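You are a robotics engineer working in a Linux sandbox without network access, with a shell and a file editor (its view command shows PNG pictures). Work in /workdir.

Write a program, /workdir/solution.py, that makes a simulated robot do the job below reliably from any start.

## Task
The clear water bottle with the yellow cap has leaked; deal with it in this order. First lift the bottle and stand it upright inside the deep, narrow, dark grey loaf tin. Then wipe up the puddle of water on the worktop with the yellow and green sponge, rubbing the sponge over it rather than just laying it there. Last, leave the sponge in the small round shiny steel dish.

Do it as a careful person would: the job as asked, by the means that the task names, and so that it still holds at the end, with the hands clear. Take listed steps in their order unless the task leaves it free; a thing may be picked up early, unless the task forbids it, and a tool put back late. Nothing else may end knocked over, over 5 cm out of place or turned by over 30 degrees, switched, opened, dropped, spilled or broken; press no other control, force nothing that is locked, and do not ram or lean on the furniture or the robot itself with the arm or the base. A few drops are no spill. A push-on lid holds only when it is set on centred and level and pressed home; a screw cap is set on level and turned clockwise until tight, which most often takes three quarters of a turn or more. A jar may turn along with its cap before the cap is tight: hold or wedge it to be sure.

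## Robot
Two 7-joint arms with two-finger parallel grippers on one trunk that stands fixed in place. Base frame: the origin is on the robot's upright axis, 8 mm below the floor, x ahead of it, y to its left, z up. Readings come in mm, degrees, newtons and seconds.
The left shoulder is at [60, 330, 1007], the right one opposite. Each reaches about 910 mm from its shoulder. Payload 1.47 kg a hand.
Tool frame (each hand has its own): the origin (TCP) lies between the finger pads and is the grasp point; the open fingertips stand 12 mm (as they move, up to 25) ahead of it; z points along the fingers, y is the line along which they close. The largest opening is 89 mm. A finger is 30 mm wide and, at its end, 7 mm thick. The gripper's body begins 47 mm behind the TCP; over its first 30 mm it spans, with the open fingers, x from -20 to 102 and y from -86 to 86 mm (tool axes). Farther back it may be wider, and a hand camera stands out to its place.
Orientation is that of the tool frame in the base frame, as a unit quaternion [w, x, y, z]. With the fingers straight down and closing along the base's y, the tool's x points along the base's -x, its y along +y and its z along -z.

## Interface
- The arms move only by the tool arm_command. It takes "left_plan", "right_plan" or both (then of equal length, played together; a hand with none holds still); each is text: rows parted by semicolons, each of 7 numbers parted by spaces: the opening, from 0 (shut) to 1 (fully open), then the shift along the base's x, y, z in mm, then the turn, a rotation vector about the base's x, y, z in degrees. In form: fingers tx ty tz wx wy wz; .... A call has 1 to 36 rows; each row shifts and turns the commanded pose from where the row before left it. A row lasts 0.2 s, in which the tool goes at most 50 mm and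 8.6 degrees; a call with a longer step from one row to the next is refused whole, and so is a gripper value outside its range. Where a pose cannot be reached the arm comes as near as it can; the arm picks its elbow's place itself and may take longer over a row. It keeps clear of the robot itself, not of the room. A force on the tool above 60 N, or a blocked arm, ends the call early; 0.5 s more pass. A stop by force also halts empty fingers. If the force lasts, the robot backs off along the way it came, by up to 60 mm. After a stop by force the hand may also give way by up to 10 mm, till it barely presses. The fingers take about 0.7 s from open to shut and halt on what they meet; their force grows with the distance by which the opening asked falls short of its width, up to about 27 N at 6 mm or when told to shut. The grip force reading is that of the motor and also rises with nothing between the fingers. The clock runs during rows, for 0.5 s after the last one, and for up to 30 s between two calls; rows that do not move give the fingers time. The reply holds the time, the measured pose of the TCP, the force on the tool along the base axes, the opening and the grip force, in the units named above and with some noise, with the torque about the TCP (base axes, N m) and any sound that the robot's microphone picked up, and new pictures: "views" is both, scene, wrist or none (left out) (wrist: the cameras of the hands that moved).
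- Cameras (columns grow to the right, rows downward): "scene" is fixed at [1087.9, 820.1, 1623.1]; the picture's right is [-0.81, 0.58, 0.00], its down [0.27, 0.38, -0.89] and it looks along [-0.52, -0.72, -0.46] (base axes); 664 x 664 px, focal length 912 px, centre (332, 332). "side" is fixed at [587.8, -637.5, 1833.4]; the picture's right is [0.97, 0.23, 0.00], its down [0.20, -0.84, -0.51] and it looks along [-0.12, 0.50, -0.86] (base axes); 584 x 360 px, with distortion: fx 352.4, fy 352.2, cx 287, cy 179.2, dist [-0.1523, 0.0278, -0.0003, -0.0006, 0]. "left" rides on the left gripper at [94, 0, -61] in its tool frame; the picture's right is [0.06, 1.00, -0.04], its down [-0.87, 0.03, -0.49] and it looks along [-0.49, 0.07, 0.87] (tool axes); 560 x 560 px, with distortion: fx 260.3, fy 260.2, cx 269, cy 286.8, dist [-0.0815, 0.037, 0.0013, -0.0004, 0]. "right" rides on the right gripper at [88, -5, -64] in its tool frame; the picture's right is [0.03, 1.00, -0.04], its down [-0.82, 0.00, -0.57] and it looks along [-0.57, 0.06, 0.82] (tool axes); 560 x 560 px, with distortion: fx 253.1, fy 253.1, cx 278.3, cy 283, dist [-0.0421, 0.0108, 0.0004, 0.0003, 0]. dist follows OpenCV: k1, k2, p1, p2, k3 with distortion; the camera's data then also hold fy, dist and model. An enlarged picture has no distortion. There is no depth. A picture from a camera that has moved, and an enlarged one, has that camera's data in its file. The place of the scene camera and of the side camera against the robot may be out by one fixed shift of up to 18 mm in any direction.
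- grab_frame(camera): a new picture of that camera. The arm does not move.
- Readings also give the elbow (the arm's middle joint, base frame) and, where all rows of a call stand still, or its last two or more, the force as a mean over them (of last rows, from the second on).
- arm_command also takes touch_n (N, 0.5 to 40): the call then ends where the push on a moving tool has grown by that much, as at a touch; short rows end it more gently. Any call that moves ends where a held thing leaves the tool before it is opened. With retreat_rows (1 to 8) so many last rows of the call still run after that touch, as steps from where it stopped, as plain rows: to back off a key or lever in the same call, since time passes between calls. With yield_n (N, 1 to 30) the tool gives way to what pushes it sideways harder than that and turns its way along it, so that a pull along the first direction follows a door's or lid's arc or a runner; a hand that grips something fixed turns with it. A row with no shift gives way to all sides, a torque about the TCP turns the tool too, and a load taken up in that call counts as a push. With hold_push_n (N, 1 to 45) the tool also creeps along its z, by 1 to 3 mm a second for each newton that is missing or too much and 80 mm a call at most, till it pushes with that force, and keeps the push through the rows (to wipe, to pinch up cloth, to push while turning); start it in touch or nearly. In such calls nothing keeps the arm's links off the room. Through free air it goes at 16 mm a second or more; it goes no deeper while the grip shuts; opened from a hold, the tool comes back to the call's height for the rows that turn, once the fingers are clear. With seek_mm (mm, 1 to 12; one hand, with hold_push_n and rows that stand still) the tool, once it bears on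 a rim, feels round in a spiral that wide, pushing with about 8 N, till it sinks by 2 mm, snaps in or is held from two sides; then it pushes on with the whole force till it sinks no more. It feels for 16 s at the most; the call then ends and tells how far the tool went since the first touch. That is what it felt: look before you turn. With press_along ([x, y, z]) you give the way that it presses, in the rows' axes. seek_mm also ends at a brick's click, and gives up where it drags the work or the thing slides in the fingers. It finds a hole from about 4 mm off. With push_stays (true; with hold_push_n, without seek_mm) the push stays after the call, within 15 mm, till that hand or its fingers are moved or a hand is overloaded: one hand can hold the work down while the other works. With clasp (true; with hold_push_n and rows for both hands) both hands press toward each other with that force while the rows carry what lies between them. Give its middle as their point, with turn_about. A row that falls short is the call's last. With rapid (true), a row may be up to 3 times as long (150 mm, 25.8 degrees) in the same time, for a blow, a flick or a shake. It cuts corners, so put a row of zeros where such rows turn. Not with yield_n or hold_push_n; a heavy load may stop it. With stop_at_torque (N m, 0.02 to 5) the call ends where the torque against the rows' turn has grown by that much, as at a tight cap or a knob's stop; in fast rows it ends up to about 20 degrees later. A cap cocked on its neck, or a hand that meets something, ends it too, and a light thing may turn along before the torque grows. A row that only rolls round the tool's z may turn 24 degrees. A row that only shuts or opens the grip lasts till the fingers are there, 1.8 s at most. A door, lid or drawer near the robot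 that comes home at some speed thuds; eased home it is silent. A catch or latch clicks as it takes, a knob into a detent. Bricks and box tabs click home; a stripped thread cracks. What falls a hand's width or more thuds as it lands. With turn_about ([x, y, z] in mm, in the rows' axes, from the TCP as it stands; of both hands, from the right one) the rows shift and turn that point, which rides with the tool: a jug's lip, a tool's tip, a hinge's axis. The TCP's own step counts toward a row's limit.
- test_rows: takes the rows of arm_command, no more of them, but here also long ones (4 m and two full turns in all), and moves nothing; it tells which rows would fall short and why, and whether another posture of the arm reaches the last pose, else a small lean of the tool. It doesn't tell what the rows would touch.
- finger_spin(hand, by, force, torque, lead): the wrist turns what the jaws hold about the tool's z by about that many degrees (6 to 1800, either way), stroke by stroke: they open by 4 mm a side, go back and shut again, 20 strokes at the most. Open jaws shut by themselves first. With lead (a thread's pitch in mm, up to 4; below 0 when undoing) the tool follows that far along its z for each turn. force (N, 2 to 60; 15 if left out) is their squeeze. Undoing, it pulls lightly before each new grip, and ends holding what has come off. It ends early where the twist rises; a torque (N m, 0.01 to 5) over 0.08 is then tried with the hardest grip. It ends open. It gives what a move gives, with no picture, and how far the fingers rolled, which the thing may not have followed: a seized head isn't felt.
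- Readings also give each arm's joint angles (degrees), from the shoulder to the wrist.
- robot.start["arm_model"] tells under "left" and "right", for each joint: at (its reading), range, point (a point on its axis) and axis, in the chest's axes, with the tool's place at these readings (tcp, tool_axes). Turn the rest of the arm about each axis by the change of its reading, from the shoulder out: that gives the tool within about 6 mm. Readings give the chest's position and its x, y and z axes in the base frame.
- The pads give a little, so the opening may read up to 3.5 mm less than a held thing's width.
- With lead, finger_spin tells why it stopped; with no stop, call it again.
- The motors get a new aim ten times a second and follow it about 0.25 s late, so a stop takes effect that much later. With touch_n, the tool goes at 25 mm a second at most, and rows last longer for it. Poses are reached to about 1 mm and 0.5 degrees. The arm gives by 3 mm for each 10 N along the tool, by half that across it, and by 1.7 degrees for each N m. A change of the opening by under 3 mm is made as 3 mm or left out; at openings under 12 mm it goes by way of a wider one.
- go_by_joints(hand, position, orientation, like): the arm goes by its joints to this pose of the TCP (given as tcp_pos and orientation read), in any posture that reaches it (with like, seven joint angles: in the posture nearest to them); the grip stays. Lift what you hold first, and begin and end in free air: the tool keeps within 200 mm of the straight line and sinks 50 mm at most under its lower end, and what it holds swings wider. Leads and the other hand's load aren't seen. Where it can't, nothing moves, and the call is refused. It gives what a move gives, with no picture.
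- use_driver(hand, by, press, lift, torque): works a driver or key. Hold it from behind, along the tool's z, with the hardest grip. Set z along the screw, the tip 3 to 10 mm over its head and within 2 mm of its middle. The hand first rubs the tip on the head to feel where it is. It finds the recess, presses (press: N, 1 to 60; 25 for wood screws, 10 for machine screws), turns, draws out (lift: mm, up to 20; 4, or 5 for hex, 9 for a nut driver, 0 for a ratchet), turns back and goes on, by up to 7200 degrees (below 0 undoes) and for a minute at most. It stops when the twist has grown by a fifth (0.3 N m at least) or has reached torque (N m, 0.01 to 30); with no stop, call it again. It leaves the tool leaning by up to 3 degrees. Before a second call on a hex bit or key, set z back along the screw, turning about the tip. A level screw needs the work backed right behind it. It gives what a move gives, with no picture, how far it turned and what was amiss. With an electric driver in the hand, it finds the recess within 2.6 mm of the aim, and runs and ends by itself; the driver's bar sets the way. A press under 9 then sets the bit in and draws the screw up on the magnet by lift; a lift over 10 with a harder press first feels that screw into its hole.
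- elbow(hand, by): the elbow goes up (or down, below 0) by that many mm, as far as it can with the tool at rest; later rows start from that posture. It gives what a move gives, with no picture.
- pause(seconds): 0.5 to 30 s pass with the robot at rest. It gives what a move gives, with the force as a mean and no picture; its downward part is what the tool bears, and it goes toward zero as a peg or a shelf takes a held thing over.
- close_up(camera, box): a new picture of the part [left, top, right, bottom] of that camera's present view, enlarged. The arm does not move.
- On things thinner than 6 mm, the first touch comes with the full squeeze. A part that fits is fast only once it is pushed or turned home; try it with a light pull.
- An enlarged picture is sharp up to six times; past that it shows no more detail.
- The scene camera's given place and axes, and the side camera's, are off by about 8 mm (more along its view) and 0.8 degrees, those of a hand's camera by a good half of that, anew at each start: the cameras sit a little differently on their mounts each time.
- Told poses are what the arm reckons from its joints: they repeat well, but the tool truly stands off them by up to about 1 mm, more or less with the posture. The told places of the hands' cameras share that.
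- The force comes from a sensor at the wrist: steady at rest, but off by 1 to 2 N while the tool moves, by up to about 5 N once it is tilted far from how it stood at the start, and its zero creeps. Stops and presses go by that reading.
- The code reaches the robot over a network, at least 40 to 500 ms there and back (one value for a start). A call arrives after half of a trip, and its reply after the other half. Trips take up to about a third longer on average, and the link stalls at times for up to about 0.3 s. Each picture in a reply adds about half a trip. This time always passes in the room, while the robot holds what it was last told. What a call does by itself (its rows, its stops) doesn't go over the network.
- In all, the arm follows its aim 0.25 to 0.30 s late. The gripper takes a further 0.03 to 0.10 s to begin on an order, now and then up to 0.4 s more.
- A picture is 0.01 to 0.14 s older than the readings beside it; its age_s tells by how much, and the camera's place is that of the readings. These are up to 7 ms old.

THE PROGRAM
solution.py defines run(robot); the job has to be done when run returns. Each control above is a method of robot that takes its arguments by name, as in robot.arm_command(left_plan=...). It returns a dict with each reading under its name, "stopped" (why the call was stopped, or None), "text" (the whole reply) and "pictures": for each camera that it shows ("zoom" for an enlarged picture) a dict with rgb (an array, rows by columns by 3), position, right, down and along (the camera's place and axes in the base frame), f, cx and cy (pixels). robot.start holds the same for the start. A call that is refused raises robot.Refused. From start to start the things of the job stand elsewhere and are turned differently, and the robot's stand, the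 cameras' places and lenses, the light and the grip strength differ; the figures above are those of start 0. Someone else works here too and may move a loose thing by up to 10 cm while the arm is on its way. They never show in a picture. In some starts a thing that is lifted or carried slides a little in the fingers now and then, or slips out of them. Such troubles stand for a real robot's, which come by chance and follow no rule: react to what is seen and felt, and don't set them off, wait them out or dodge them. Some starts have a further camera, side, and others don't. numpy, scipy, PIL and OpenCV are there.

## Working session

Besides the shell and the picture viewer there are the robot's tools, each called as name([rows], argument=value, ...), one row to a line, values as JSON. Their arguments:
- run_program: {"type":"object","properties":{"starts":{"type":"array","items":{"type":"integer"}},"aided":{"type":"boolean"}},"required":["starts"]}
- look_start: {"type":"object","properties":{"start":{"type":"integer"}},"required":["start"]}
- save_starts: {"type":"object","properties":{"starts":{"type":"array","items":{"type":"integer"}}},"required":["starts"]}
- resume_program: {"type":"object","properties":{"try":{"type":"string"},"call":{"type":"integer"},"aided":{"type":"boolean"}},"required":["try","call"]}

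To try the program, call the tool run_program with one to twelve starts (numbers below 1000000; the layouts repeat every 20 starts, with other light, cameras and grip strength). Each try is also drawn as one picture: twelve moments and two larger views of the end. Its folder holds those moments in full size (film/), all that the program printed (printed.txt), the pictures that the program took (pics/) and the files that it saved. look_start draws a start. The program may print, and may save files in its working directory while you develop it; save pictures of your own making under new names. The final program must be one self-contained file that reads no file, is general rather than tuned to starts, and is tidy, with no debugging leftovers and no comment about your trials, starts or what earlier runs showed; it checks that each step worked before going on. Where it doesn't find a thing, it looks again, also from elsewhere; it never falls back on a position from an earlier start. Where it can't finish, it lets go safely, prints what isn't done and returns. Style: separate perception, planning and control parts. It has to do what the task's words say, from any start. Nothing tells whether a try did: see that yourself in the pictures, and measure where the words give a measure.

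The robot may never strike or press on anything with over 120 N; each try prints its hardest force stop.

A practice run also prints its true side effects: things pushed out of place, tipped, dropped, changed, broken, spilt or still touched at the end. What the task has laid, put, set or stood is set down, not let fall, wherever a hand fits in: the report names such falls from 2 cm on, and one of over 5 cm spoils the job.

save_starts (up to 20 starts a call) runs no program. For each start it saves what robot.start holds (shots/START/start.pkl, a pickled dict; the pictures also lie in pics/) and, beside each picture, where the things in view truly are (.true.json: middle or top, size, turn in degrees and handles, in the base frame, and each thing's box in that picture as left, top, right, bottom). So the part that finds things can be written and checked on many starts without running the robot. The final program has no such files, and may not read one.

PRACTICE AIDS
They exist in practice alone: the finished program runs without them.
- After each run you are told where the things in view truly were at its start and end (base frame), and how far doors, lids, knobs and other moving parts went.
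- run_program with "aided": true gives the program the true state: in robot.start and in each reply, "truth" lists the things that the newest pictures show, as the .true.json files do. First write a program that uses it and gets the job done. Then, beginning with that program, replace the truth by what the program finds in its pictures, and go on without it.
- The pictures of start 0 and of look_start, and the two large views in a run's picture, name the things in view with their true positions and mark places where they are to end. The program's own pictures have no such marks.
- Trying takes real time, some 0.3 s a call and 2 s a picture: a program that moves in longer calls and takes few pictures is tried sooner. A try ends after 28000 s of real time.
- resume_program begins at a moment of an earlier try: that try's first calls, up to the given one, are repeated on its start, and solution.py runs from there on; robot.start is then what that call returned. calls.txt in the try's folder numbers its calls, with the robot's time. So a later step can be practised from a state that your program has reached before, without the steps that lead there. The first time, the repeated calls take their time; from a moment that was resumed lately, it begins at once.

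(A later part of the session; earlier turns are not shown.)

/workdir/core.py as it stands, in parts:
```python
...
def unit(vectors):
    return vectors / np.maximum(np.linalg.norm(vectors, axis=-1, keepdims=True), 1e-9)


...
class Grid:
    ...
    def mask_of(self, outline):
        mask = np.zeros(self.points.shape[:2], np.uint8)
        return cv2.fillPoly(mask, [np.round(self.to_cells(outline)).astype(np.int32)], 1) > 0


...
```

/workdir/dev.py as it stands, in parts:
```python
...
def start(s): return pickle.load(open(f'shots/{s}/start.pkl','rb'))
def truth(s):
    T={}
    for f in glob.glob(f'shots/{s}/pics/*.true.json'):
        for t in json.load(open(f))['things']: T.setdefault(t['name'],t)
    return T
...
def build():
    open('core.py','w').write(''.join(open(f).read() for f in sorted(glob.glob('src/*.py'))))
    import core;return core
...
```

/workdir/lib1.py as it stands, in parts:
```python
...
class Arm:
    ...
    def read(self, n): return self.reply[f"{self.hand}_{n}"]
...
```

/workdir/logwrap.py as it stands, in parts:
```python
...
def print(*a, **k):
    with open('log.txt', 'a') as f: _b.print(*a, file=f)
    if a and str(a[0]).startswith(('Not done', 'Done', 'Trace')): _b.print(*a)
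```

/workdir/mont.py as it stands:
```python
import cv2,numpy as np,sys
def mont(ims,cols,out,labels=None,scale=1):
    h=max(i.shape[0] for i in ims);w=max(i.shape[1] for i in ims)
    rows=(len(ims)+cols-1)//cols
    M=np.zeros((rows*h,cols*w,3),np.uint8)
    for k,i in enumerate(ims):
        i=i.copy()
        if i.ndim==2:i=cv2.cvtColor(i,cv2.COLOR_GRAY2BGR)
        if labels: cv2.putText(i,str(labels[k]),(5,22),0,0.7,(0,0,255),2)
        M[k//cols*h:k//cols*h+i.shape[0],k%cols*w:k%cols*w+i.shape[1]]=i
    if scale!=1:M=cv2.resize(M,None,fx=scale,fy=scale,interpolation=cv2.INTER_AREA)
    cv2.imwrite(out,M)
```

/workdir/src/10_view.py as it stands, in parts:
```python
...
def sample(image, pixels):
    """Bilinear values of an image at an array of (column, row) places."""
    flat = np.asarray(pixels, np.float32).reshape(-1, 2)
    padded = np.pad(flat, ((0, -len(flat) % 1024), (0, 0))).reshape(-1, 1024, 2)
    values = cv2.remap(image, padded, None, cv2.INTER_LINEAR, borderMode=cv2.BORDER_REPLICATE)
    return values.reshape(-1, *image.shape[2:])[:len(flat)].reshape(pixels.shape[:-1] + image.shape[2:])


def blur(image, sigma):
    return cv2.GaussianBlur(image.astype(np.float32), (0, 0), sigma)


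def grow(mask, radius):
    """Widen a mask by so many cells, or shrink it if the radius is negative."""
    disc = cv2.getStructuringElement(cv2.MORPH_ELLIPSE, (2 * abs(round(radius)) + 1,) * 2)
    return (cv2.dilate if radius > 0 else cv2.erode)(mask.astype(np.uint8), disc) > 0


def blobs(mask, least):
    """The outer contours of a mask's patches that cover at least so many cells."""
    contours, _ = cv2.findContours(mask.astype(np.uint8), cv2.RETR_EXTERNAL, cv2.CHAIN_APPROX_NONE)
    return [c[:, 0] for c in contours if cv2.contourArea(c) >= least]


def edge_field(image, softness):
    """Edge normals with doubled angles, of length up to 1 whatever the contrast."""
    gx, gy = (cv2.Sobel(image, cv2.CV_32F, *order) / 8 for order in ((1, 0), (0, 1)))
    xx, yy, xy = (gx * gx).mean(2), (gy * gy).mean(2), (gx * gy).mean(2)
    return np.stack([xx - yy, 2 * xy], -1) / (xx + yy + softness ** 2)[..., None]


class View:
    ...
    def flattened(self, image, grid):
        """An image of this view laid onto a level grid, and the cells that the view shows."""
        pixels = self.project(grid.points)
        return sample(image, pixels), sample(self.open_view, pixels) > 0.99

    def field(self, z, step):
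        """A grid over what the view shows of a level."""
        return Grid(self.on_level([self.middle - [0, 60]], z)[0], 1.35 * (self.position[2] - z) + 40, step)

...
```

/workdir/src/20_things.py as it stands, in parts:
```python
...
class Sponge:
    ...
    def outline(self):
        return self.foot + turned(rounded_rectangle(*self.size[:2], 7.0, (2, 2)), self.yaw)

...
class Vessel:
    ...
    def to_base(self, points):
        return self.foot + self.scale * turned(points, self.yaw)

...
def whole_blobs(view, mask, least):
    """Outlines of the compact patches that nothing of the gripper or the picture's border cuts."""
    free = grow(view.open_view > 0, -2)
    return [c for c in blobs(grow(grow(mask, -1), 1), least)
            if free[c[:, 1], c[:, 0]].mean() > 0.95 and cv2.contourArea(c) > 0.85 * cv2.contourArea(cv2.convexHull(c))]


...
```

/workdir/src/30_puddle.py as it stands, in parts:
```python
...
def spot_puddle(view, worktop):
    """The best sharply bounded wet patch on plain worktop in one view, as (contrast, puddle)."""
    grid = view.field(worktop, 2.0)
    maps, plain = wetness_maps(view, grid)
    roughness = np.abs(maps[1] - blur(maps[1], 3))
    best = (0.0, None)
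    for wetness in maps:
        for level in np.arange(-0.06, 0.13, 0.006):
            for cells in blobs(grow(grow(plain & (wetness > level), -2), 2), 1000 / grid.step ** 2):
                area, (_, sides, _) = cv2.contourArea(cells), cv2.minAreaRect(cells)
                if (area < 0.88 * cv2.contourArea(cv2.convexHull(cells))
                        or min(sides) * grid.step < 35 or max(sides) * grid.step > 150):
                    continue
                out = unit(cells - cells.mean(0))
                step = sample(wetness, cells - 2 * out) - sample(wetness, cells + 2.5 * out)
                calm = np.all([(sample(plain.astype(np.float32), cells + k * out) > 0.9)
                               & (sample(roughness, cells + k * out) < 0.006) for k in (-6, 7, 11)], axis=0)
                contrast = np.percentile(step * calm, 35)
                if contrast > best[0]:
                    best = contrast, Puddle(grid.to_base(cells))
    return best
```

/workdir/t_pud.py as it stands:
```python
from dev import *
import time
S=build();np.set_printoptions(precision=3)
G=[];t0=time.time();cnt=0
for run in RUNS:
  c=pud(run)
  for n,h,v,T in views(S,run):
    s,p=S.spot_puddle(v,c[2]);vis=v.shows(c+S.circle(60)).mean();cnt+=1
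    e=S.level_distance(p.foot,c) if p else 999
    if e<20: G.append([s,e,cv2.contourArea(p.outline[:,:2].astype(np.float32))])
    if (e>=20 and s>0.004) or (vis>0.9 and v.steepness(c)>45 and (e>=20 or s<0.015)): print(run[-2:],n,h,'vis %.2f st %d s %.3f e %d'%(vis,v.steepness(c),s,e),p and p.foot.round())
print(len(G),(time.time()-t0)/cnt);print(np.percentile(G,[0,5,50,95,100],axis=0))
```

View /workdir/v/a.png

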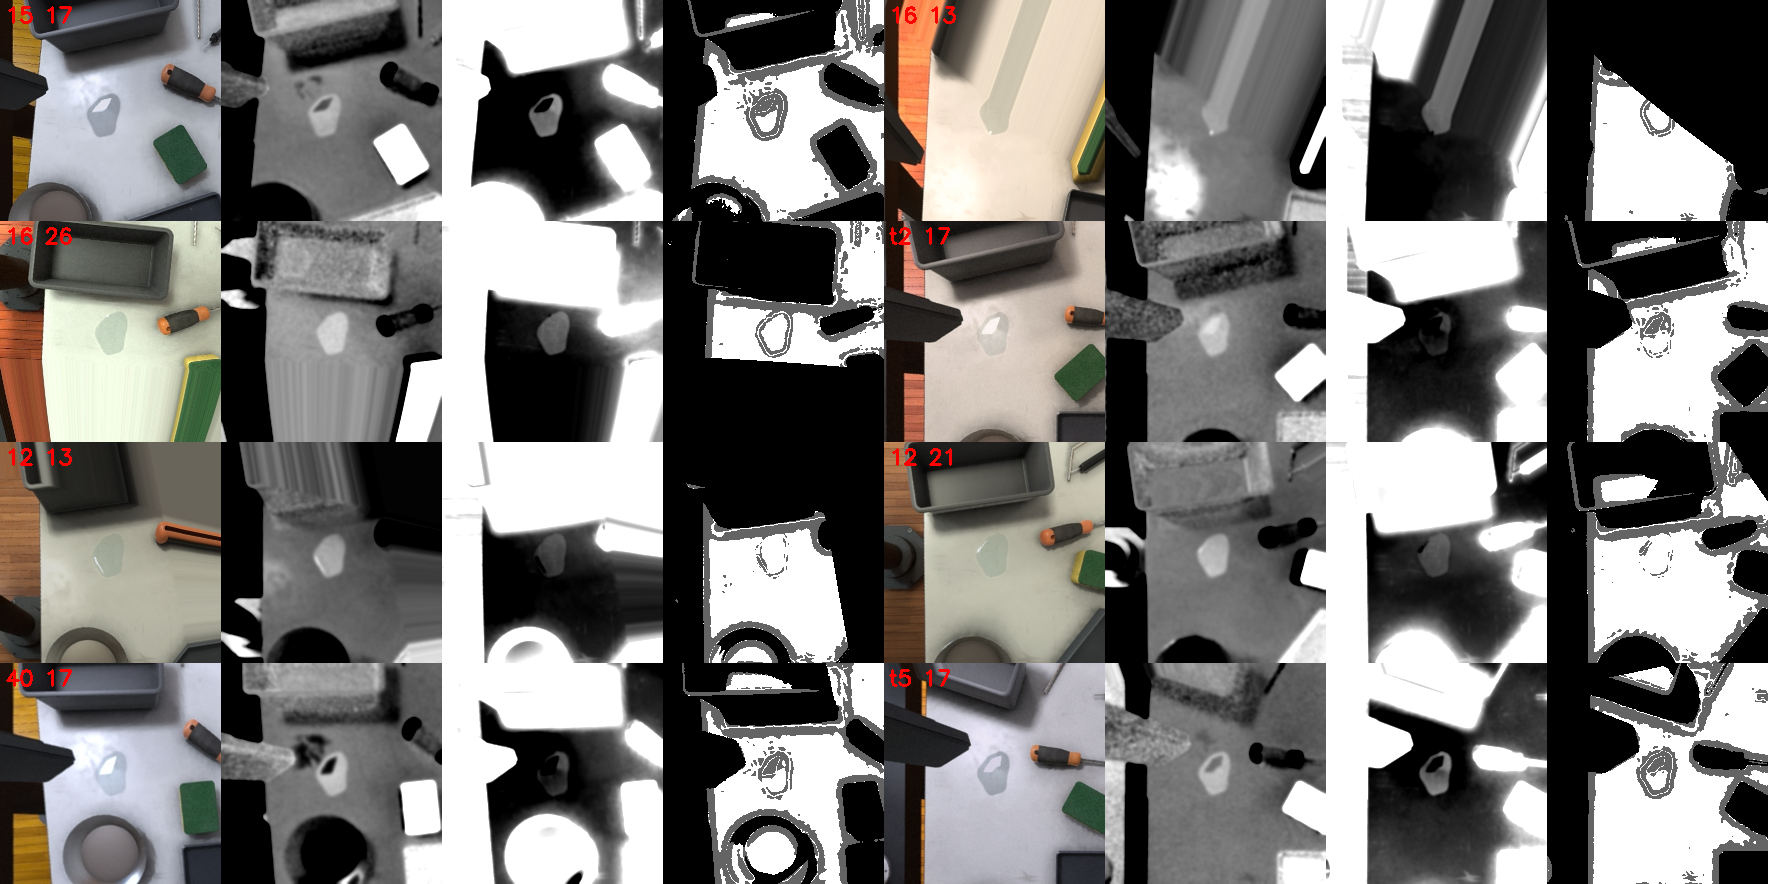

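```bash
cd /workdir && export OMP_NUM_THREADS=1 OPENBLAS_NUM_THREADS=1 && sed -i 's/< 0.006) for k in (-6, 7, 11)\]/< 0.009) for k in (6, 9)]/; s/for cells in blobs(grow(grow(plain \& (wetness > level), -2), 2), 1000/for cells in blobs(grow(grow(plain \& (wetness > level), -1), 1), 1000/' src/30_puddle.py && python -c "import dev;dev.build()" && (python t_pud.py > o1 & (sleep 2; python t_det.py cap >o2; python t_det.py sponge > o3); wait; cat o1 o2 o3)
```

```text
12 0 left vis 1.00 st 48 s 0.070 e 536 [ 770. -458.  919.]
12 8 right vis 0.46 st 47 s 0.092 e 532 [ 770. -453.  919.]
12 30 right vis 0.00 st 35 s 0.052 e 532 [ 768. -454.  919.]
12 32 right vis 0.00 st 32 s 0.042 e 452 [ 749. -375.  919.]
19 0 right vis 1.00 st 51 s 0.044 e 593 [ 670. -600.  915.]
19 8 right vis 1.00 st 52 s 0.028 e 593 [ 670. -599.  915.]
19 10 right vis 0.00 st 32 s 0.052 e 594 [ 669. -601.  915.]
24 0 left vis 1.00 st 55 s 0.059 e 525 [858. 207. 921.]
24 7 left vis 0.62 st 57 s 0.068 e 519 [851. 207. 921.]
24 31 left vis 0.58 st 40 s 0.090 e 520 [852. 207. 921.]
24 33 left vis 0.22 st 39 s 0.092 e 520 [852. 208. 921.]
24 35 left vis 0.00 st 35 s 0.081 e 520 [852. 207. 921.]
24 37 left vis 0.00 st 30 s 0.082 e 520 [852. 208. 921.]
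24 40 left vis 0.00 st 31 s 0.087 e 520 [852. 207. 921.]
24 43 left vis 0.38 st 60 s 0.016 e 456 [810. 269. 921.]
28 10 right vis 0.46 st 47 s 0.075 e 609 [ 303. -892.  905.]
28 22 right vis 1.00 st 81 s 0.037 e 463 [ 309. -743.  905.]
28 26 right vis 1.00 st 71 s 0.039 e 468 [ 307. -748.  905.]
28 32 right vis 0.72 st 34 s 0.040 e 464 [ 307. -744.  905.]
28 34 right vis 0.33 st 30 s 0.049 e 465 [ 307. -745.  905.]
t1 8 right vis 0.38 st 45 s 0.088 e 544 [ 743. -441.  910.]
t1 26 right vis 0.72 st 69 s 0.020 e 21 [564.  50. 910.]
t1 30 right vis 0.00 st 49 s 0.035 e 447 [ 738. -339.  910.]
t1 32 right vis 0.38 st 43 s 0.057 e 446 [ 737. -338.  910.]
t1 34 right vis 0.00 st 39 s 0.046 e 446 [ 738. -338.  910.]
t1 36 right vis 0.00 st 33 s 0.025 e 543 [ 742. -440.  910.]
t1 39 right vis 0.00 st 35 s 0.052 e 445 [ 737. -337.  910.]
11 0 left vis 1.00 st 55 s 0.000 e 999 None
11 8 right vis 0.00 st 43 s 0.037 e 514 [ 665. -402.  910.]
11 30 right vis 0.00 st 36 s 0.071 e 519 [ 667. -406.  910.]
11 32 right vis 0.00 st 32 s 0.045 e 517 [ 667. -404.  910.]
11 34 right vis 0.00 st 28 s 0.042 e 518 [ 669. -405.  910.]
15 0 left vis 1.00 st 51 s 0.066 e 471 [ 795. -305.  917.]
15 8 right vis 1.00 st 44 s 0.066 e 472 [ 794. -306.  917.]
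15 28 right vis 1.00 st 68 s 0.079 e 475 [ 796. -308.  917.]
15 30 right vis 0.00 st 36 s 0.083 e 473 [ 795. -307.  917.]
15 32 right vis 0.60 st 33 s 0.051 e 474 [ 794. -308.  917.]
15 34 right vis 0.32 st 29 s 0.068 e 472 [ 793. -307.  917.]
15 36 right vis 0.00 st 25 s 0.072 e 472 [ 794. -306.  917.]
15 39 right vis 0.00 st 26 s 0.059 e 472 [ 793. -307.  917.]
16 0 left vis 1.00 st 52 s 0.069 e 459 [ 732. -269.  906.]
16 10 right vis 0.00 st 28 s 0.004 e 782 [ 471. -652.  906.]
16 13 left vis 0.53 st 43 s 0.015 e 180 [426. 293. 906.]
16 28 right vis 1.00 st 72 s 0.028 e 460 [ 727. -274.  906.]
16 30 right vis 0.00 st 40 s 0.066 e 461 [ 731. -272.  906.]
16 32 right vis 0.00 st 36 s 0.020 e 463 [ 730. -274.  906.]
t2 8 right vis 1.00 st 48 s 0.077 e 557 [ 742. -492.  915.]
t2 10 right vis 0.00 st 30 s 0.049 e 556 [ 742. -491.  915.]
t2 28 right vis 1.00 st 68 s 0.057 e 560 [ 743. -495.  915.]
t2 30 right vis 0.00 st 37 s 0.070 e 557 [ 742. -492.  915.]
t2 32 right vis 0.00 st 33 s 0.046 e 472 [ 745. -398.  915.]
t2 42 right vis 1.00 st 66 s 0.036 e 474 [ 747. -399.  915.]
t3 8 right vis 1.00 st 51 s 0.110 e 596 [ 762. -565.  910.]
t3 10 right vis 0.31 st 32 s 0.082 e 672 [ 931. -564.  910.]
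t3 26 right vis 1.00 st 70 s 0.044 e 454 [ 754. -414.  910.]
t3 28 right vis 1.00 st 67 s 0.076 e 454 [ 754. -414.  910.]
t3 30 right vis 0.00 st 37 s 0.071 e 594 [ 760. -563.  910.]
t3 32 right vis 1.00 st 33 s 0.068 e 452 [ 752. -413.  910.]
t3 34 right vis 0.61 st 29 s 0.060 e 451 [ 751. -412.  910.]
t3 36 right vis 0.22 st 25 s 0.042 e 451 [ 751. -413.  910.]
t3 39 right vis 0.28 st 26 s 0.047 e 451 [ 751. -413.  910.]
t3 42 right vis 1.00 st 64 s 0.043 e 453 [ 754. -413.  910.]
30 8 right vis 1.00 st 50 s 0.071 e 500 [ 701. -466.  914.]
30 10 right vis 0.00 st 31 s 0.029 e 499 [ 699. -466.  914.]
40 8 right vis 0.79 st 48 s 0.029 e 655 [ 838. -580.  922.]
40 10 right vis 0.00 st 30 s 0.060 e 601 [ 695. -570.  922.]
40 32 right vis 0.00 st 34 s 0.007 e 598 [ 694. -567.  922.]
t5 8 right vis 0.58 st 44 s 0.101 e 579 [ 709. -458.  919.]
t5 10 right vis 0.00 st 29 s 0.076 e 579 [ 707. -458.  919.]
t5 26 right vis 0.29 st 66 s 0.039 e 491 [ 717. -359.  919.]
t5 30 right vis 0.00 st 39 s 0.083 e 576 [ 708. -455.  919.]
t5 32 right vis 0.18 st 36 s 0.060 e 490 [ 716. -358.  919.]
t5 34 right vis 0.00 st 31 s 0.039 e 488 [ 714. -357.  919.]
t6 8 right vis 1.00 st 49 s 0.098 e 550 [ 704. -500.  908.]
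t6 10 right vis 0.00 st 31 s 0.082 e 550 [ 703. -501.  908.]
t6 26 right vis 0.71 st 66 s 0.047 e 461 [ 711. -404.  908.]
t6 28 right vis 1.00 st 65 s 0.071 e 460 [ 710. -404.  908.]
t6 30 right vis 0.00 st 41 s 0.074 e 549 [ 705. -499.  908.]
t6 32 right vis 0.57 st 37 s 0.080 e 549 [ 704. -499.  908.]
t6 34 right vis 0.33 st 33 s 0.061 e 548 [ 703. -499.  908.]
t6 36 right vis 0.00 st 28 s 0.052 e 458 [ 706. -402.  908.]
t6 39 right vis 0.07 st 29 s 0.068 e 547 [ 705. -498.  908.]
t6 42 right vis 1.00 st 64 s 0.031 e 460 [ 708. -404.  908.]
t7 8 right vis 1.00 st 43 s 0.099 e 598 [ 723. -470.  918.]
t7 10 right vis 0.00 st 28 s 0.083 e 596 [ 723. -468.  918.]
t7 30 right vis 0.00 st 36 s 0.066 e 597 [ 722. -469.  918.]
t9 8 right vis 0.75 st 44 s 0.069 e 471 [ 756. -340.  914.]
t9 26 right vis 0.67 st 69 s 0.045 e 474 [ 758. -343.  914.]
t9 28 right vis 1.00 st 67 s 0.042 e 473 [ 758. -342.  914.]
t9 30 right vis 0.00 st 46 s 0.041 e 470 [ 756. -339.  914.]
184 0.21902664031012584
[[   0.004    0.443 1588.001]
 [   0.02     2.48  3301.4  ]
 [   0.028    6.05  3821.002]
 [   0.06    15.503 4067.7  ]
 [   0.066   19.048 4256.001]]
start19 0 r vis 1.00 [-21.3  34.2  23.    0.   -0.3   0. ]
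start19 13 l vis 0.00 [172.4 810.9  -4.1   0.   -0.5   0. ]
start19 26 r vis 1.00 missed
start24 0 l vis 1.00 missed
start28 12 r vis 1.00 [ -5.8 -22.2  30.6   0.   -3.4   0. ]
start28 28 r vis 1.00 missed
start15 49 r vis 1.00 missed
start16 0 r vis 1.00 [-41.2  35.1  22.7   0.    1.2   0. ]
_start3 0 r vis 1.00 missed
_start3 10 r vis 1.00 [ -9.8 -24.8  32.5   0.   -0.3   0. ]
_start3 26 r vis 1.00 missed
start30 0 r vis 1.00 [-20.8  19.2  15.3   0.    0.7   0. ]
start40 26 r vis 1.00 [ 1.  20.8 10.   0.   0.7  0. ]
_start6 10 r vis 1.00 [-18.9 -36.9  31.    0.   -2.4   0. ]
_start6 26 r vis 1.00 [-3.1 21.5 10.3  0.  -2.5  0. ]
_start7 26 r vis 1.00 missed
_start7 28 r vis 1.00 missed
_start9 26 r vis 1.00 missed
cap 78 s/view 0.04 
mean [ 1.  -0.   0.3  0.   0.   0. ] 
std [2.8 3.2 7.6 0.  2.5 0. ] 
min [ -7.5 -16.  -19.1   0.   -4.1   0. ] 
max [ 9.6 10.8 21.2  0.   3.7  0. ]
start28 0 l vis 1.00 missed
start30 0 l vis 1.00 missed
sponge 73 s/view 0.11 
mean [ 0.1  0.5 -0.  -0.1 91.8 62.9 31.9] 
std [1.  1.  0.  0.6 1.4 1.  0.1] 
min [-2.  -2.4 -0.1 -1.8 87.8 58.6 31.8] 
max [ 2.4  2.8  0.   1.7 94.2 64.2 32. ]
```

View /workdir/v/cap.png

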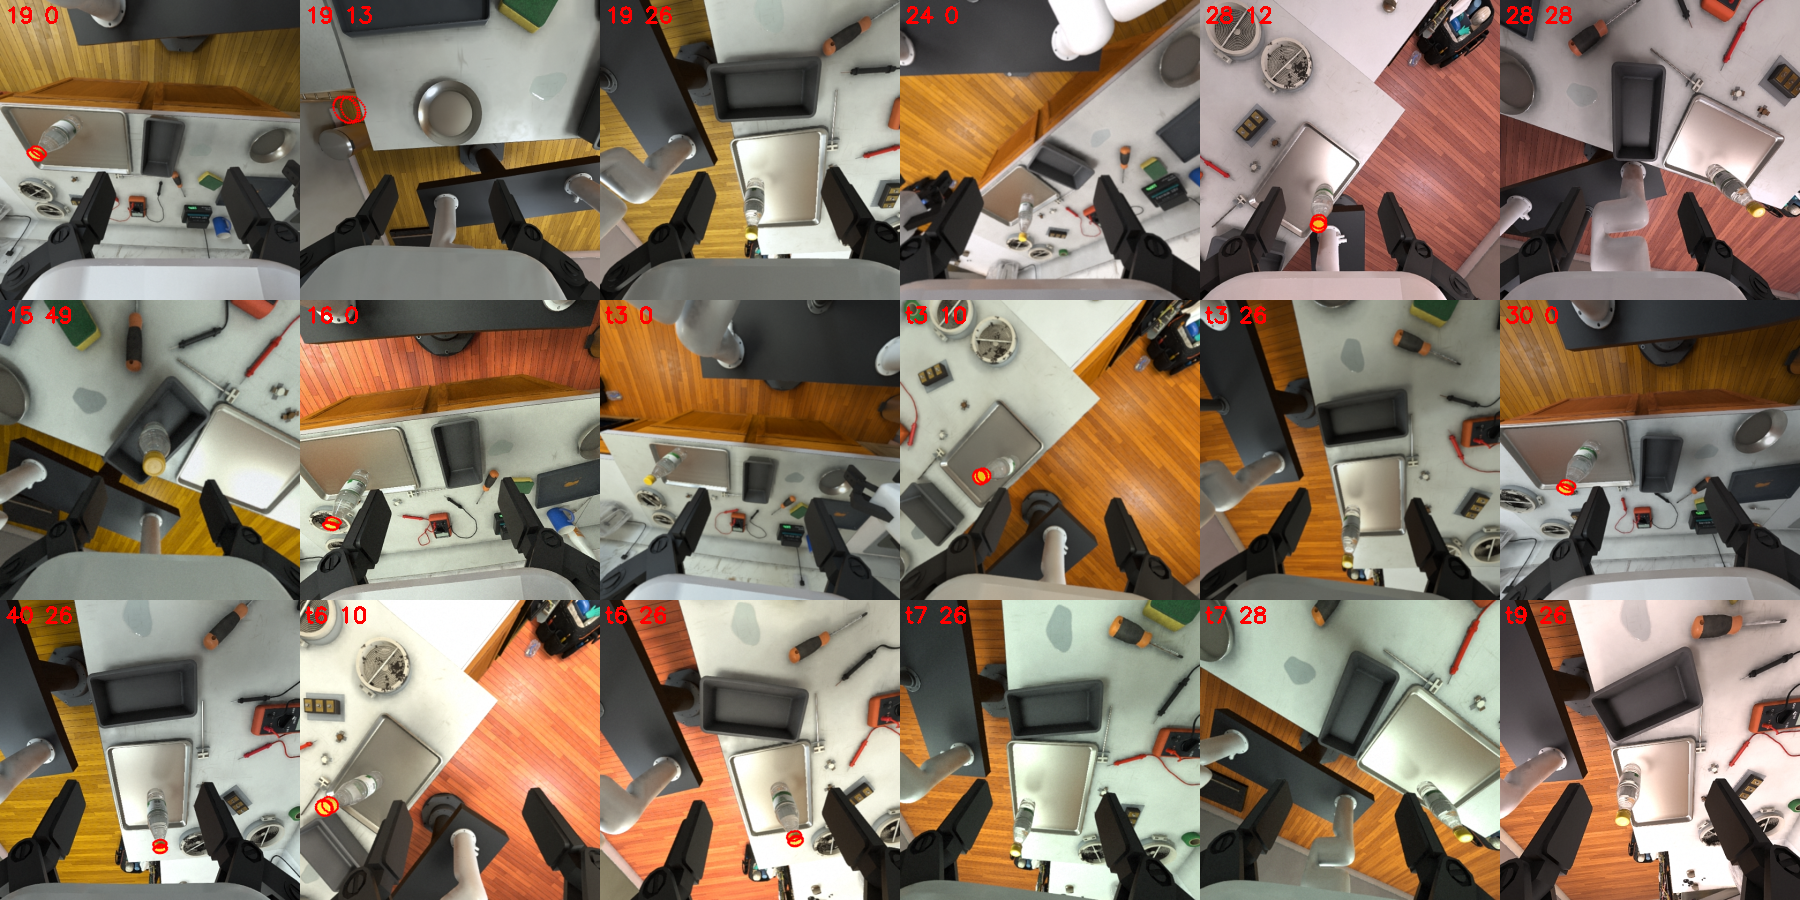

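View /workdir/v/sponge.png

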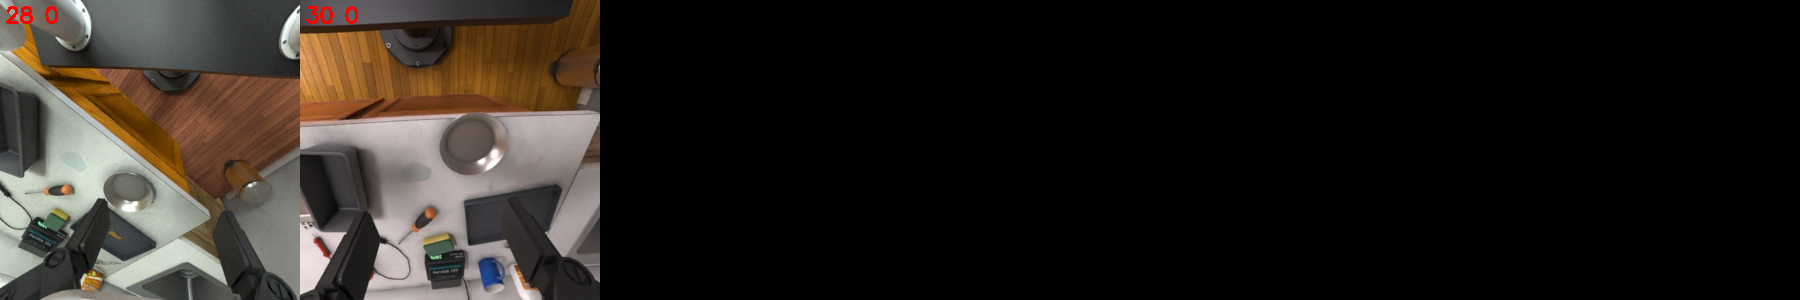

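```bash
cd /workdir && export OMP_NUM_THREADS=1 OPENBLAS_NUM_THREADS=1 && cat > src/30_puddle.py <<'E'

@dataclass(frozen=True)
class Puddle:
    outline: np.ndarray

    @property
    def foot(self):
        return self.outline.mean(0)


def wetness_maps(view, grid):
    """Water makes the worktop bluer and darker: a map of each, on about the same scale,
    and the cells that show plain worktop, wet or dry."""
    flat, shown = view.flattened(view.log_colour, grid)
    plain = shown & (flat.mean(2) > -0.55) & (np.ptp(flat, axis=2) < 0.17)
    return [blur(flat[..., 1:].mean(2) - flat[..., 0], 1.2), blur(-0.3 * flat.mean(2), 0.8)], plain


def spot_puddle(view, worktop):
    """The best sharply bounded wet patch on plain worktop in one view, as (contrast, puddle)."""
    grid = view.field(worktop, 2.0)
    maps, plain = wetness_maps(view, grid)
    calm = (plain & (np.abs(maps[1] - blur(maps[1], 3)) < 0.008)).astype(np.float32)
    best = (0.0, None)
    for wetness, level in itertools.product(maps, np.arange(-0.06, 0.13, 0.006)):
        for cells in blobs(grow(grow(plain & (wetness > level), -1), 1), 1500 / grid.step ** 2):
            sides = np.array(cv2.minAreaRect(cells)[1]) * grid.step
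            if solidity(cells) < 0.9 or sides.min() < 38 or sides.max() > 150:
                continue
            out, inside = unit(cells - cells.mean(0)), grid.mask_of(grid.to_base(cells))
            step = sample(wetness, cells - 2 * out) - sample(wetness, cells + 2.5 * out)
            contrast = np.percentile(step * (step < 0.12) * sample(calm, cells + 7 * out), 35)
            if contrast > best[0] and plain[inside].mean() > 0.97 and calm[grow(inside, -4)].mean() > 0.35:
                best = contrast, Puddle(grid.to_base(cells))
    return best

E
python - <<'E'
s=open('src/10_view.py').read()
s=s.replace('''def edge_field(''','''def solidity(contour):
    return cv2.contourArea(contour) / cv2.contourArea(cv2.convexHull(contour))


def edge_field(''')
open('src/10_view.py','w').write(s)
s=open('src/20_things.py').read()
s=s.replace("cv2.contourArea(c) > 0.85 * cv2.contourArea(cv2.convexHull(c))]","solidity(c) > 0.85]")
open('src/20_things.py','w').write(s)
E
python t_pud.py; python - <<'E'
from dev import *
s=start(0);print(s['arm_model']['left']['range'],s['arm_model']['right']['range'])
for k in range(20):
    s=start(k);print(k,s['left_tcp_pos'],s['right_tcp_pos'],s['left_opening'])
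T=truth(10)
for n,t in T.items(): print(n,t['centre'],t['size'])
E
```

```text
12 10 right vis 0.00 st 30 s 0.015 e 517 [ 506. -478.  919.]
t1 30 right vis 0.00 st 49 s 0.020 e 633 [ 511. -562.  910.]
t1 34 right vis 0.00 st 39 s 0.023 e 634 [ 568. -564.  910.]
t1 36 right vis 0.00 st 33 s 0.029 e 627 [ 587. -557.  910.]
t1 39 right vis 0.00 st 35 s 0.024 e 633 [ 584. -562.  910.]
11 0 left vis 1.00 st 55 s 0.000 e 999 None
16 0 left vis 1.00 st 52 s 0.012 e 6 [509. 135. 906.]
t3 10 right vis 0.31 st 32 s 0.006 e 493 [ 487. -492.  910.]
t9 39 right vis 0.00 st 34 s 0.009 e 334 [ 549. -263.  914.]
219 0.20355417297384834
[[   0.005    0.914 1908.   ]
 [   0.016    2.769 2983.6  ]
 [   0.028    6.428 3804.   ]
 [   0.059   15.78  4073.001]
 [   0.066   19.802 4256.001]]
[[-175.0, 175.0], [-116.0, 118.0], [-175.0, 175.0], [-3.0, 181.0], [-175.0, 175.0], [-95.0, 178.0], [-175.0, 175.0]] [[-175.0, 175.0], [-116.0, 118.0], [-175.0, 175.0], [-3.0, 181.0], [-175.0, 175.0], [-95.0, 178.0], [-175.0, 175.0]]
0 [311.8, 73.9, 1250.1] [345.9, -183.5, 1222.6] 88.8
1 [292.5, 130.3, 1292.3] [365.5, -140.9, 1241.4] 88.8
2 [298.6, 115.6, 1258.8] [342.0, -191.3, 1226.8] 88.8
3 [317.3, 47.7, 1184.2] [268.6, -174.3, 1313.5] 88.9
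4 [234.6, 313.7, 1317.5] [344.6, -403.2, 1192.2] 88.8
5 [341.2, 192.4, 1209.8] [291.0, -133.5, 1308.5] 88.7
6 [382.3, 85.1, 1185.6] [261.1, -186.2, 1308.1] 88.7
7 [355.5, 164.1, 1215.0] [361.1, -151.9, 1251.6] 88.8
8 [319.9, -17.4, 1183.7] [65.9, -623.8, 1263.7] 88.9
9 [283.4, 149.9, 1282.7] [373.8, -116.3, 1194.2] 88.8
10 [310.2, 79.4, 1290.3] [339.1, -196.3, 1269.9] 88.7
11 [348.5, 179.0, 1222.9] [375.0, -114.1, 1177.9] 88.8
12 [310.2, 78.7, 1243.7] [362.1, -148.9, 1215.5] 88.7
13 [294.0, 127.0, 1289.6] [277.2, -160.6, 1292.3] 88.9
14 [358.6, 157.4, 1201.5] [310.9, -78.4, 1244.7] 88.9
15 [364.5, 143.6, 1228.8] [308.3, -87.6, 1254.2] 88.8
16 [315.0, 233.3, 1238.7] [316.5, -49.1, 1253.0] 88.9
17 [307.7, 88.1, 1288.2] [297.4, -116.2, 1279.8] 89.0
18 [361.9, 149.8, 1214.5] [363.8, -144.9, 1252.2] 88.8
19 [376.8, 105.6, 1188.9] [278.5, -158.3, 1304.8] 88.9
water bottle [455.0, -399.0, 1013.0] [61.0, 61.0, 189.0]
loaf tin [526.0, -179.0, 947.0] [239.0, 124.0, 67.0]Traceback (most recent call last):
  File "<stdin>", line 6, in <module>
KeyError: 'size'
```

```bash
cd /workdir && export OMP_NUM_THREADS=1 OPENBLAS_NUM_THREADS=1 && python - <<'E'
from dev import *
for k in (10,4):
  T=truth(k)
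  for n,t in T.items(): print(n,t['centre'],t.get('size'))
E
grep -n "hold_push" -r runs/003_start10/*.txt | head -3; ls runs/003_start10; ls runs/003_start10/pics | head -50 | tr '\n' ' '
```

```text
water bottle [455.0, -399.0, 1013.0] [61.0, 61.0, 189.0]
loaf tin [526.0, -179.0, 947.0] [239.0, 124.0, 67.0]
sponge [820.0, 45.0, 930.0] None
steel parts dish [446.0, 151.0, 930.0] [154.0, 150.0, 32.0]
lid [455.0, -399.0, 1104.0] [30.0, 30.0, 12.0]
water bottle [698.0, 146.0, 1019.0] [61.0, 61.0, 188.0]
loaf tin [479.0, 294.0, 954.0] [237.0, 123.0, 66.0]
sponge [523.0, 689.0, 937.0] None
steel parts dish [124.0, 634.0, 937.0] [154.0, 150.0, 32.0]
calls.txt
film
film.png
pics
printed.txt
solution.py
000_left.json 000_left.png 000_right.json 000_right.png 000_scene.json 000_scene.png 000_side.json 000_side.png 004_left.json 004_left.png 006_left.json 006_left.png 006_scene.json 006_scene.png 015_zoom.json 015_zoom.png 016_left.json 016_left.png 016_scene.json 016_scene.png 017_zoom.json 017_zoom.png 018_left.json 018_left.png 018_scene.json 018_scene.png 020_left.json 020_left.png 020_scene.json 020_scene.png 021_zoom.json 021_zoom.png 022_zoom.json 022_zoom.png 024_zoom.json 024_zoom.png 028_left.json 028_left.png 030_zoom.json 030_zoom.png 032_zoom.json 032_zoom.png 036_left.json 036_left.png 037_zoom.json 037_zoom.png 040_zoom.json 040_zoom.png 044_left.json 044_left.png 
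```

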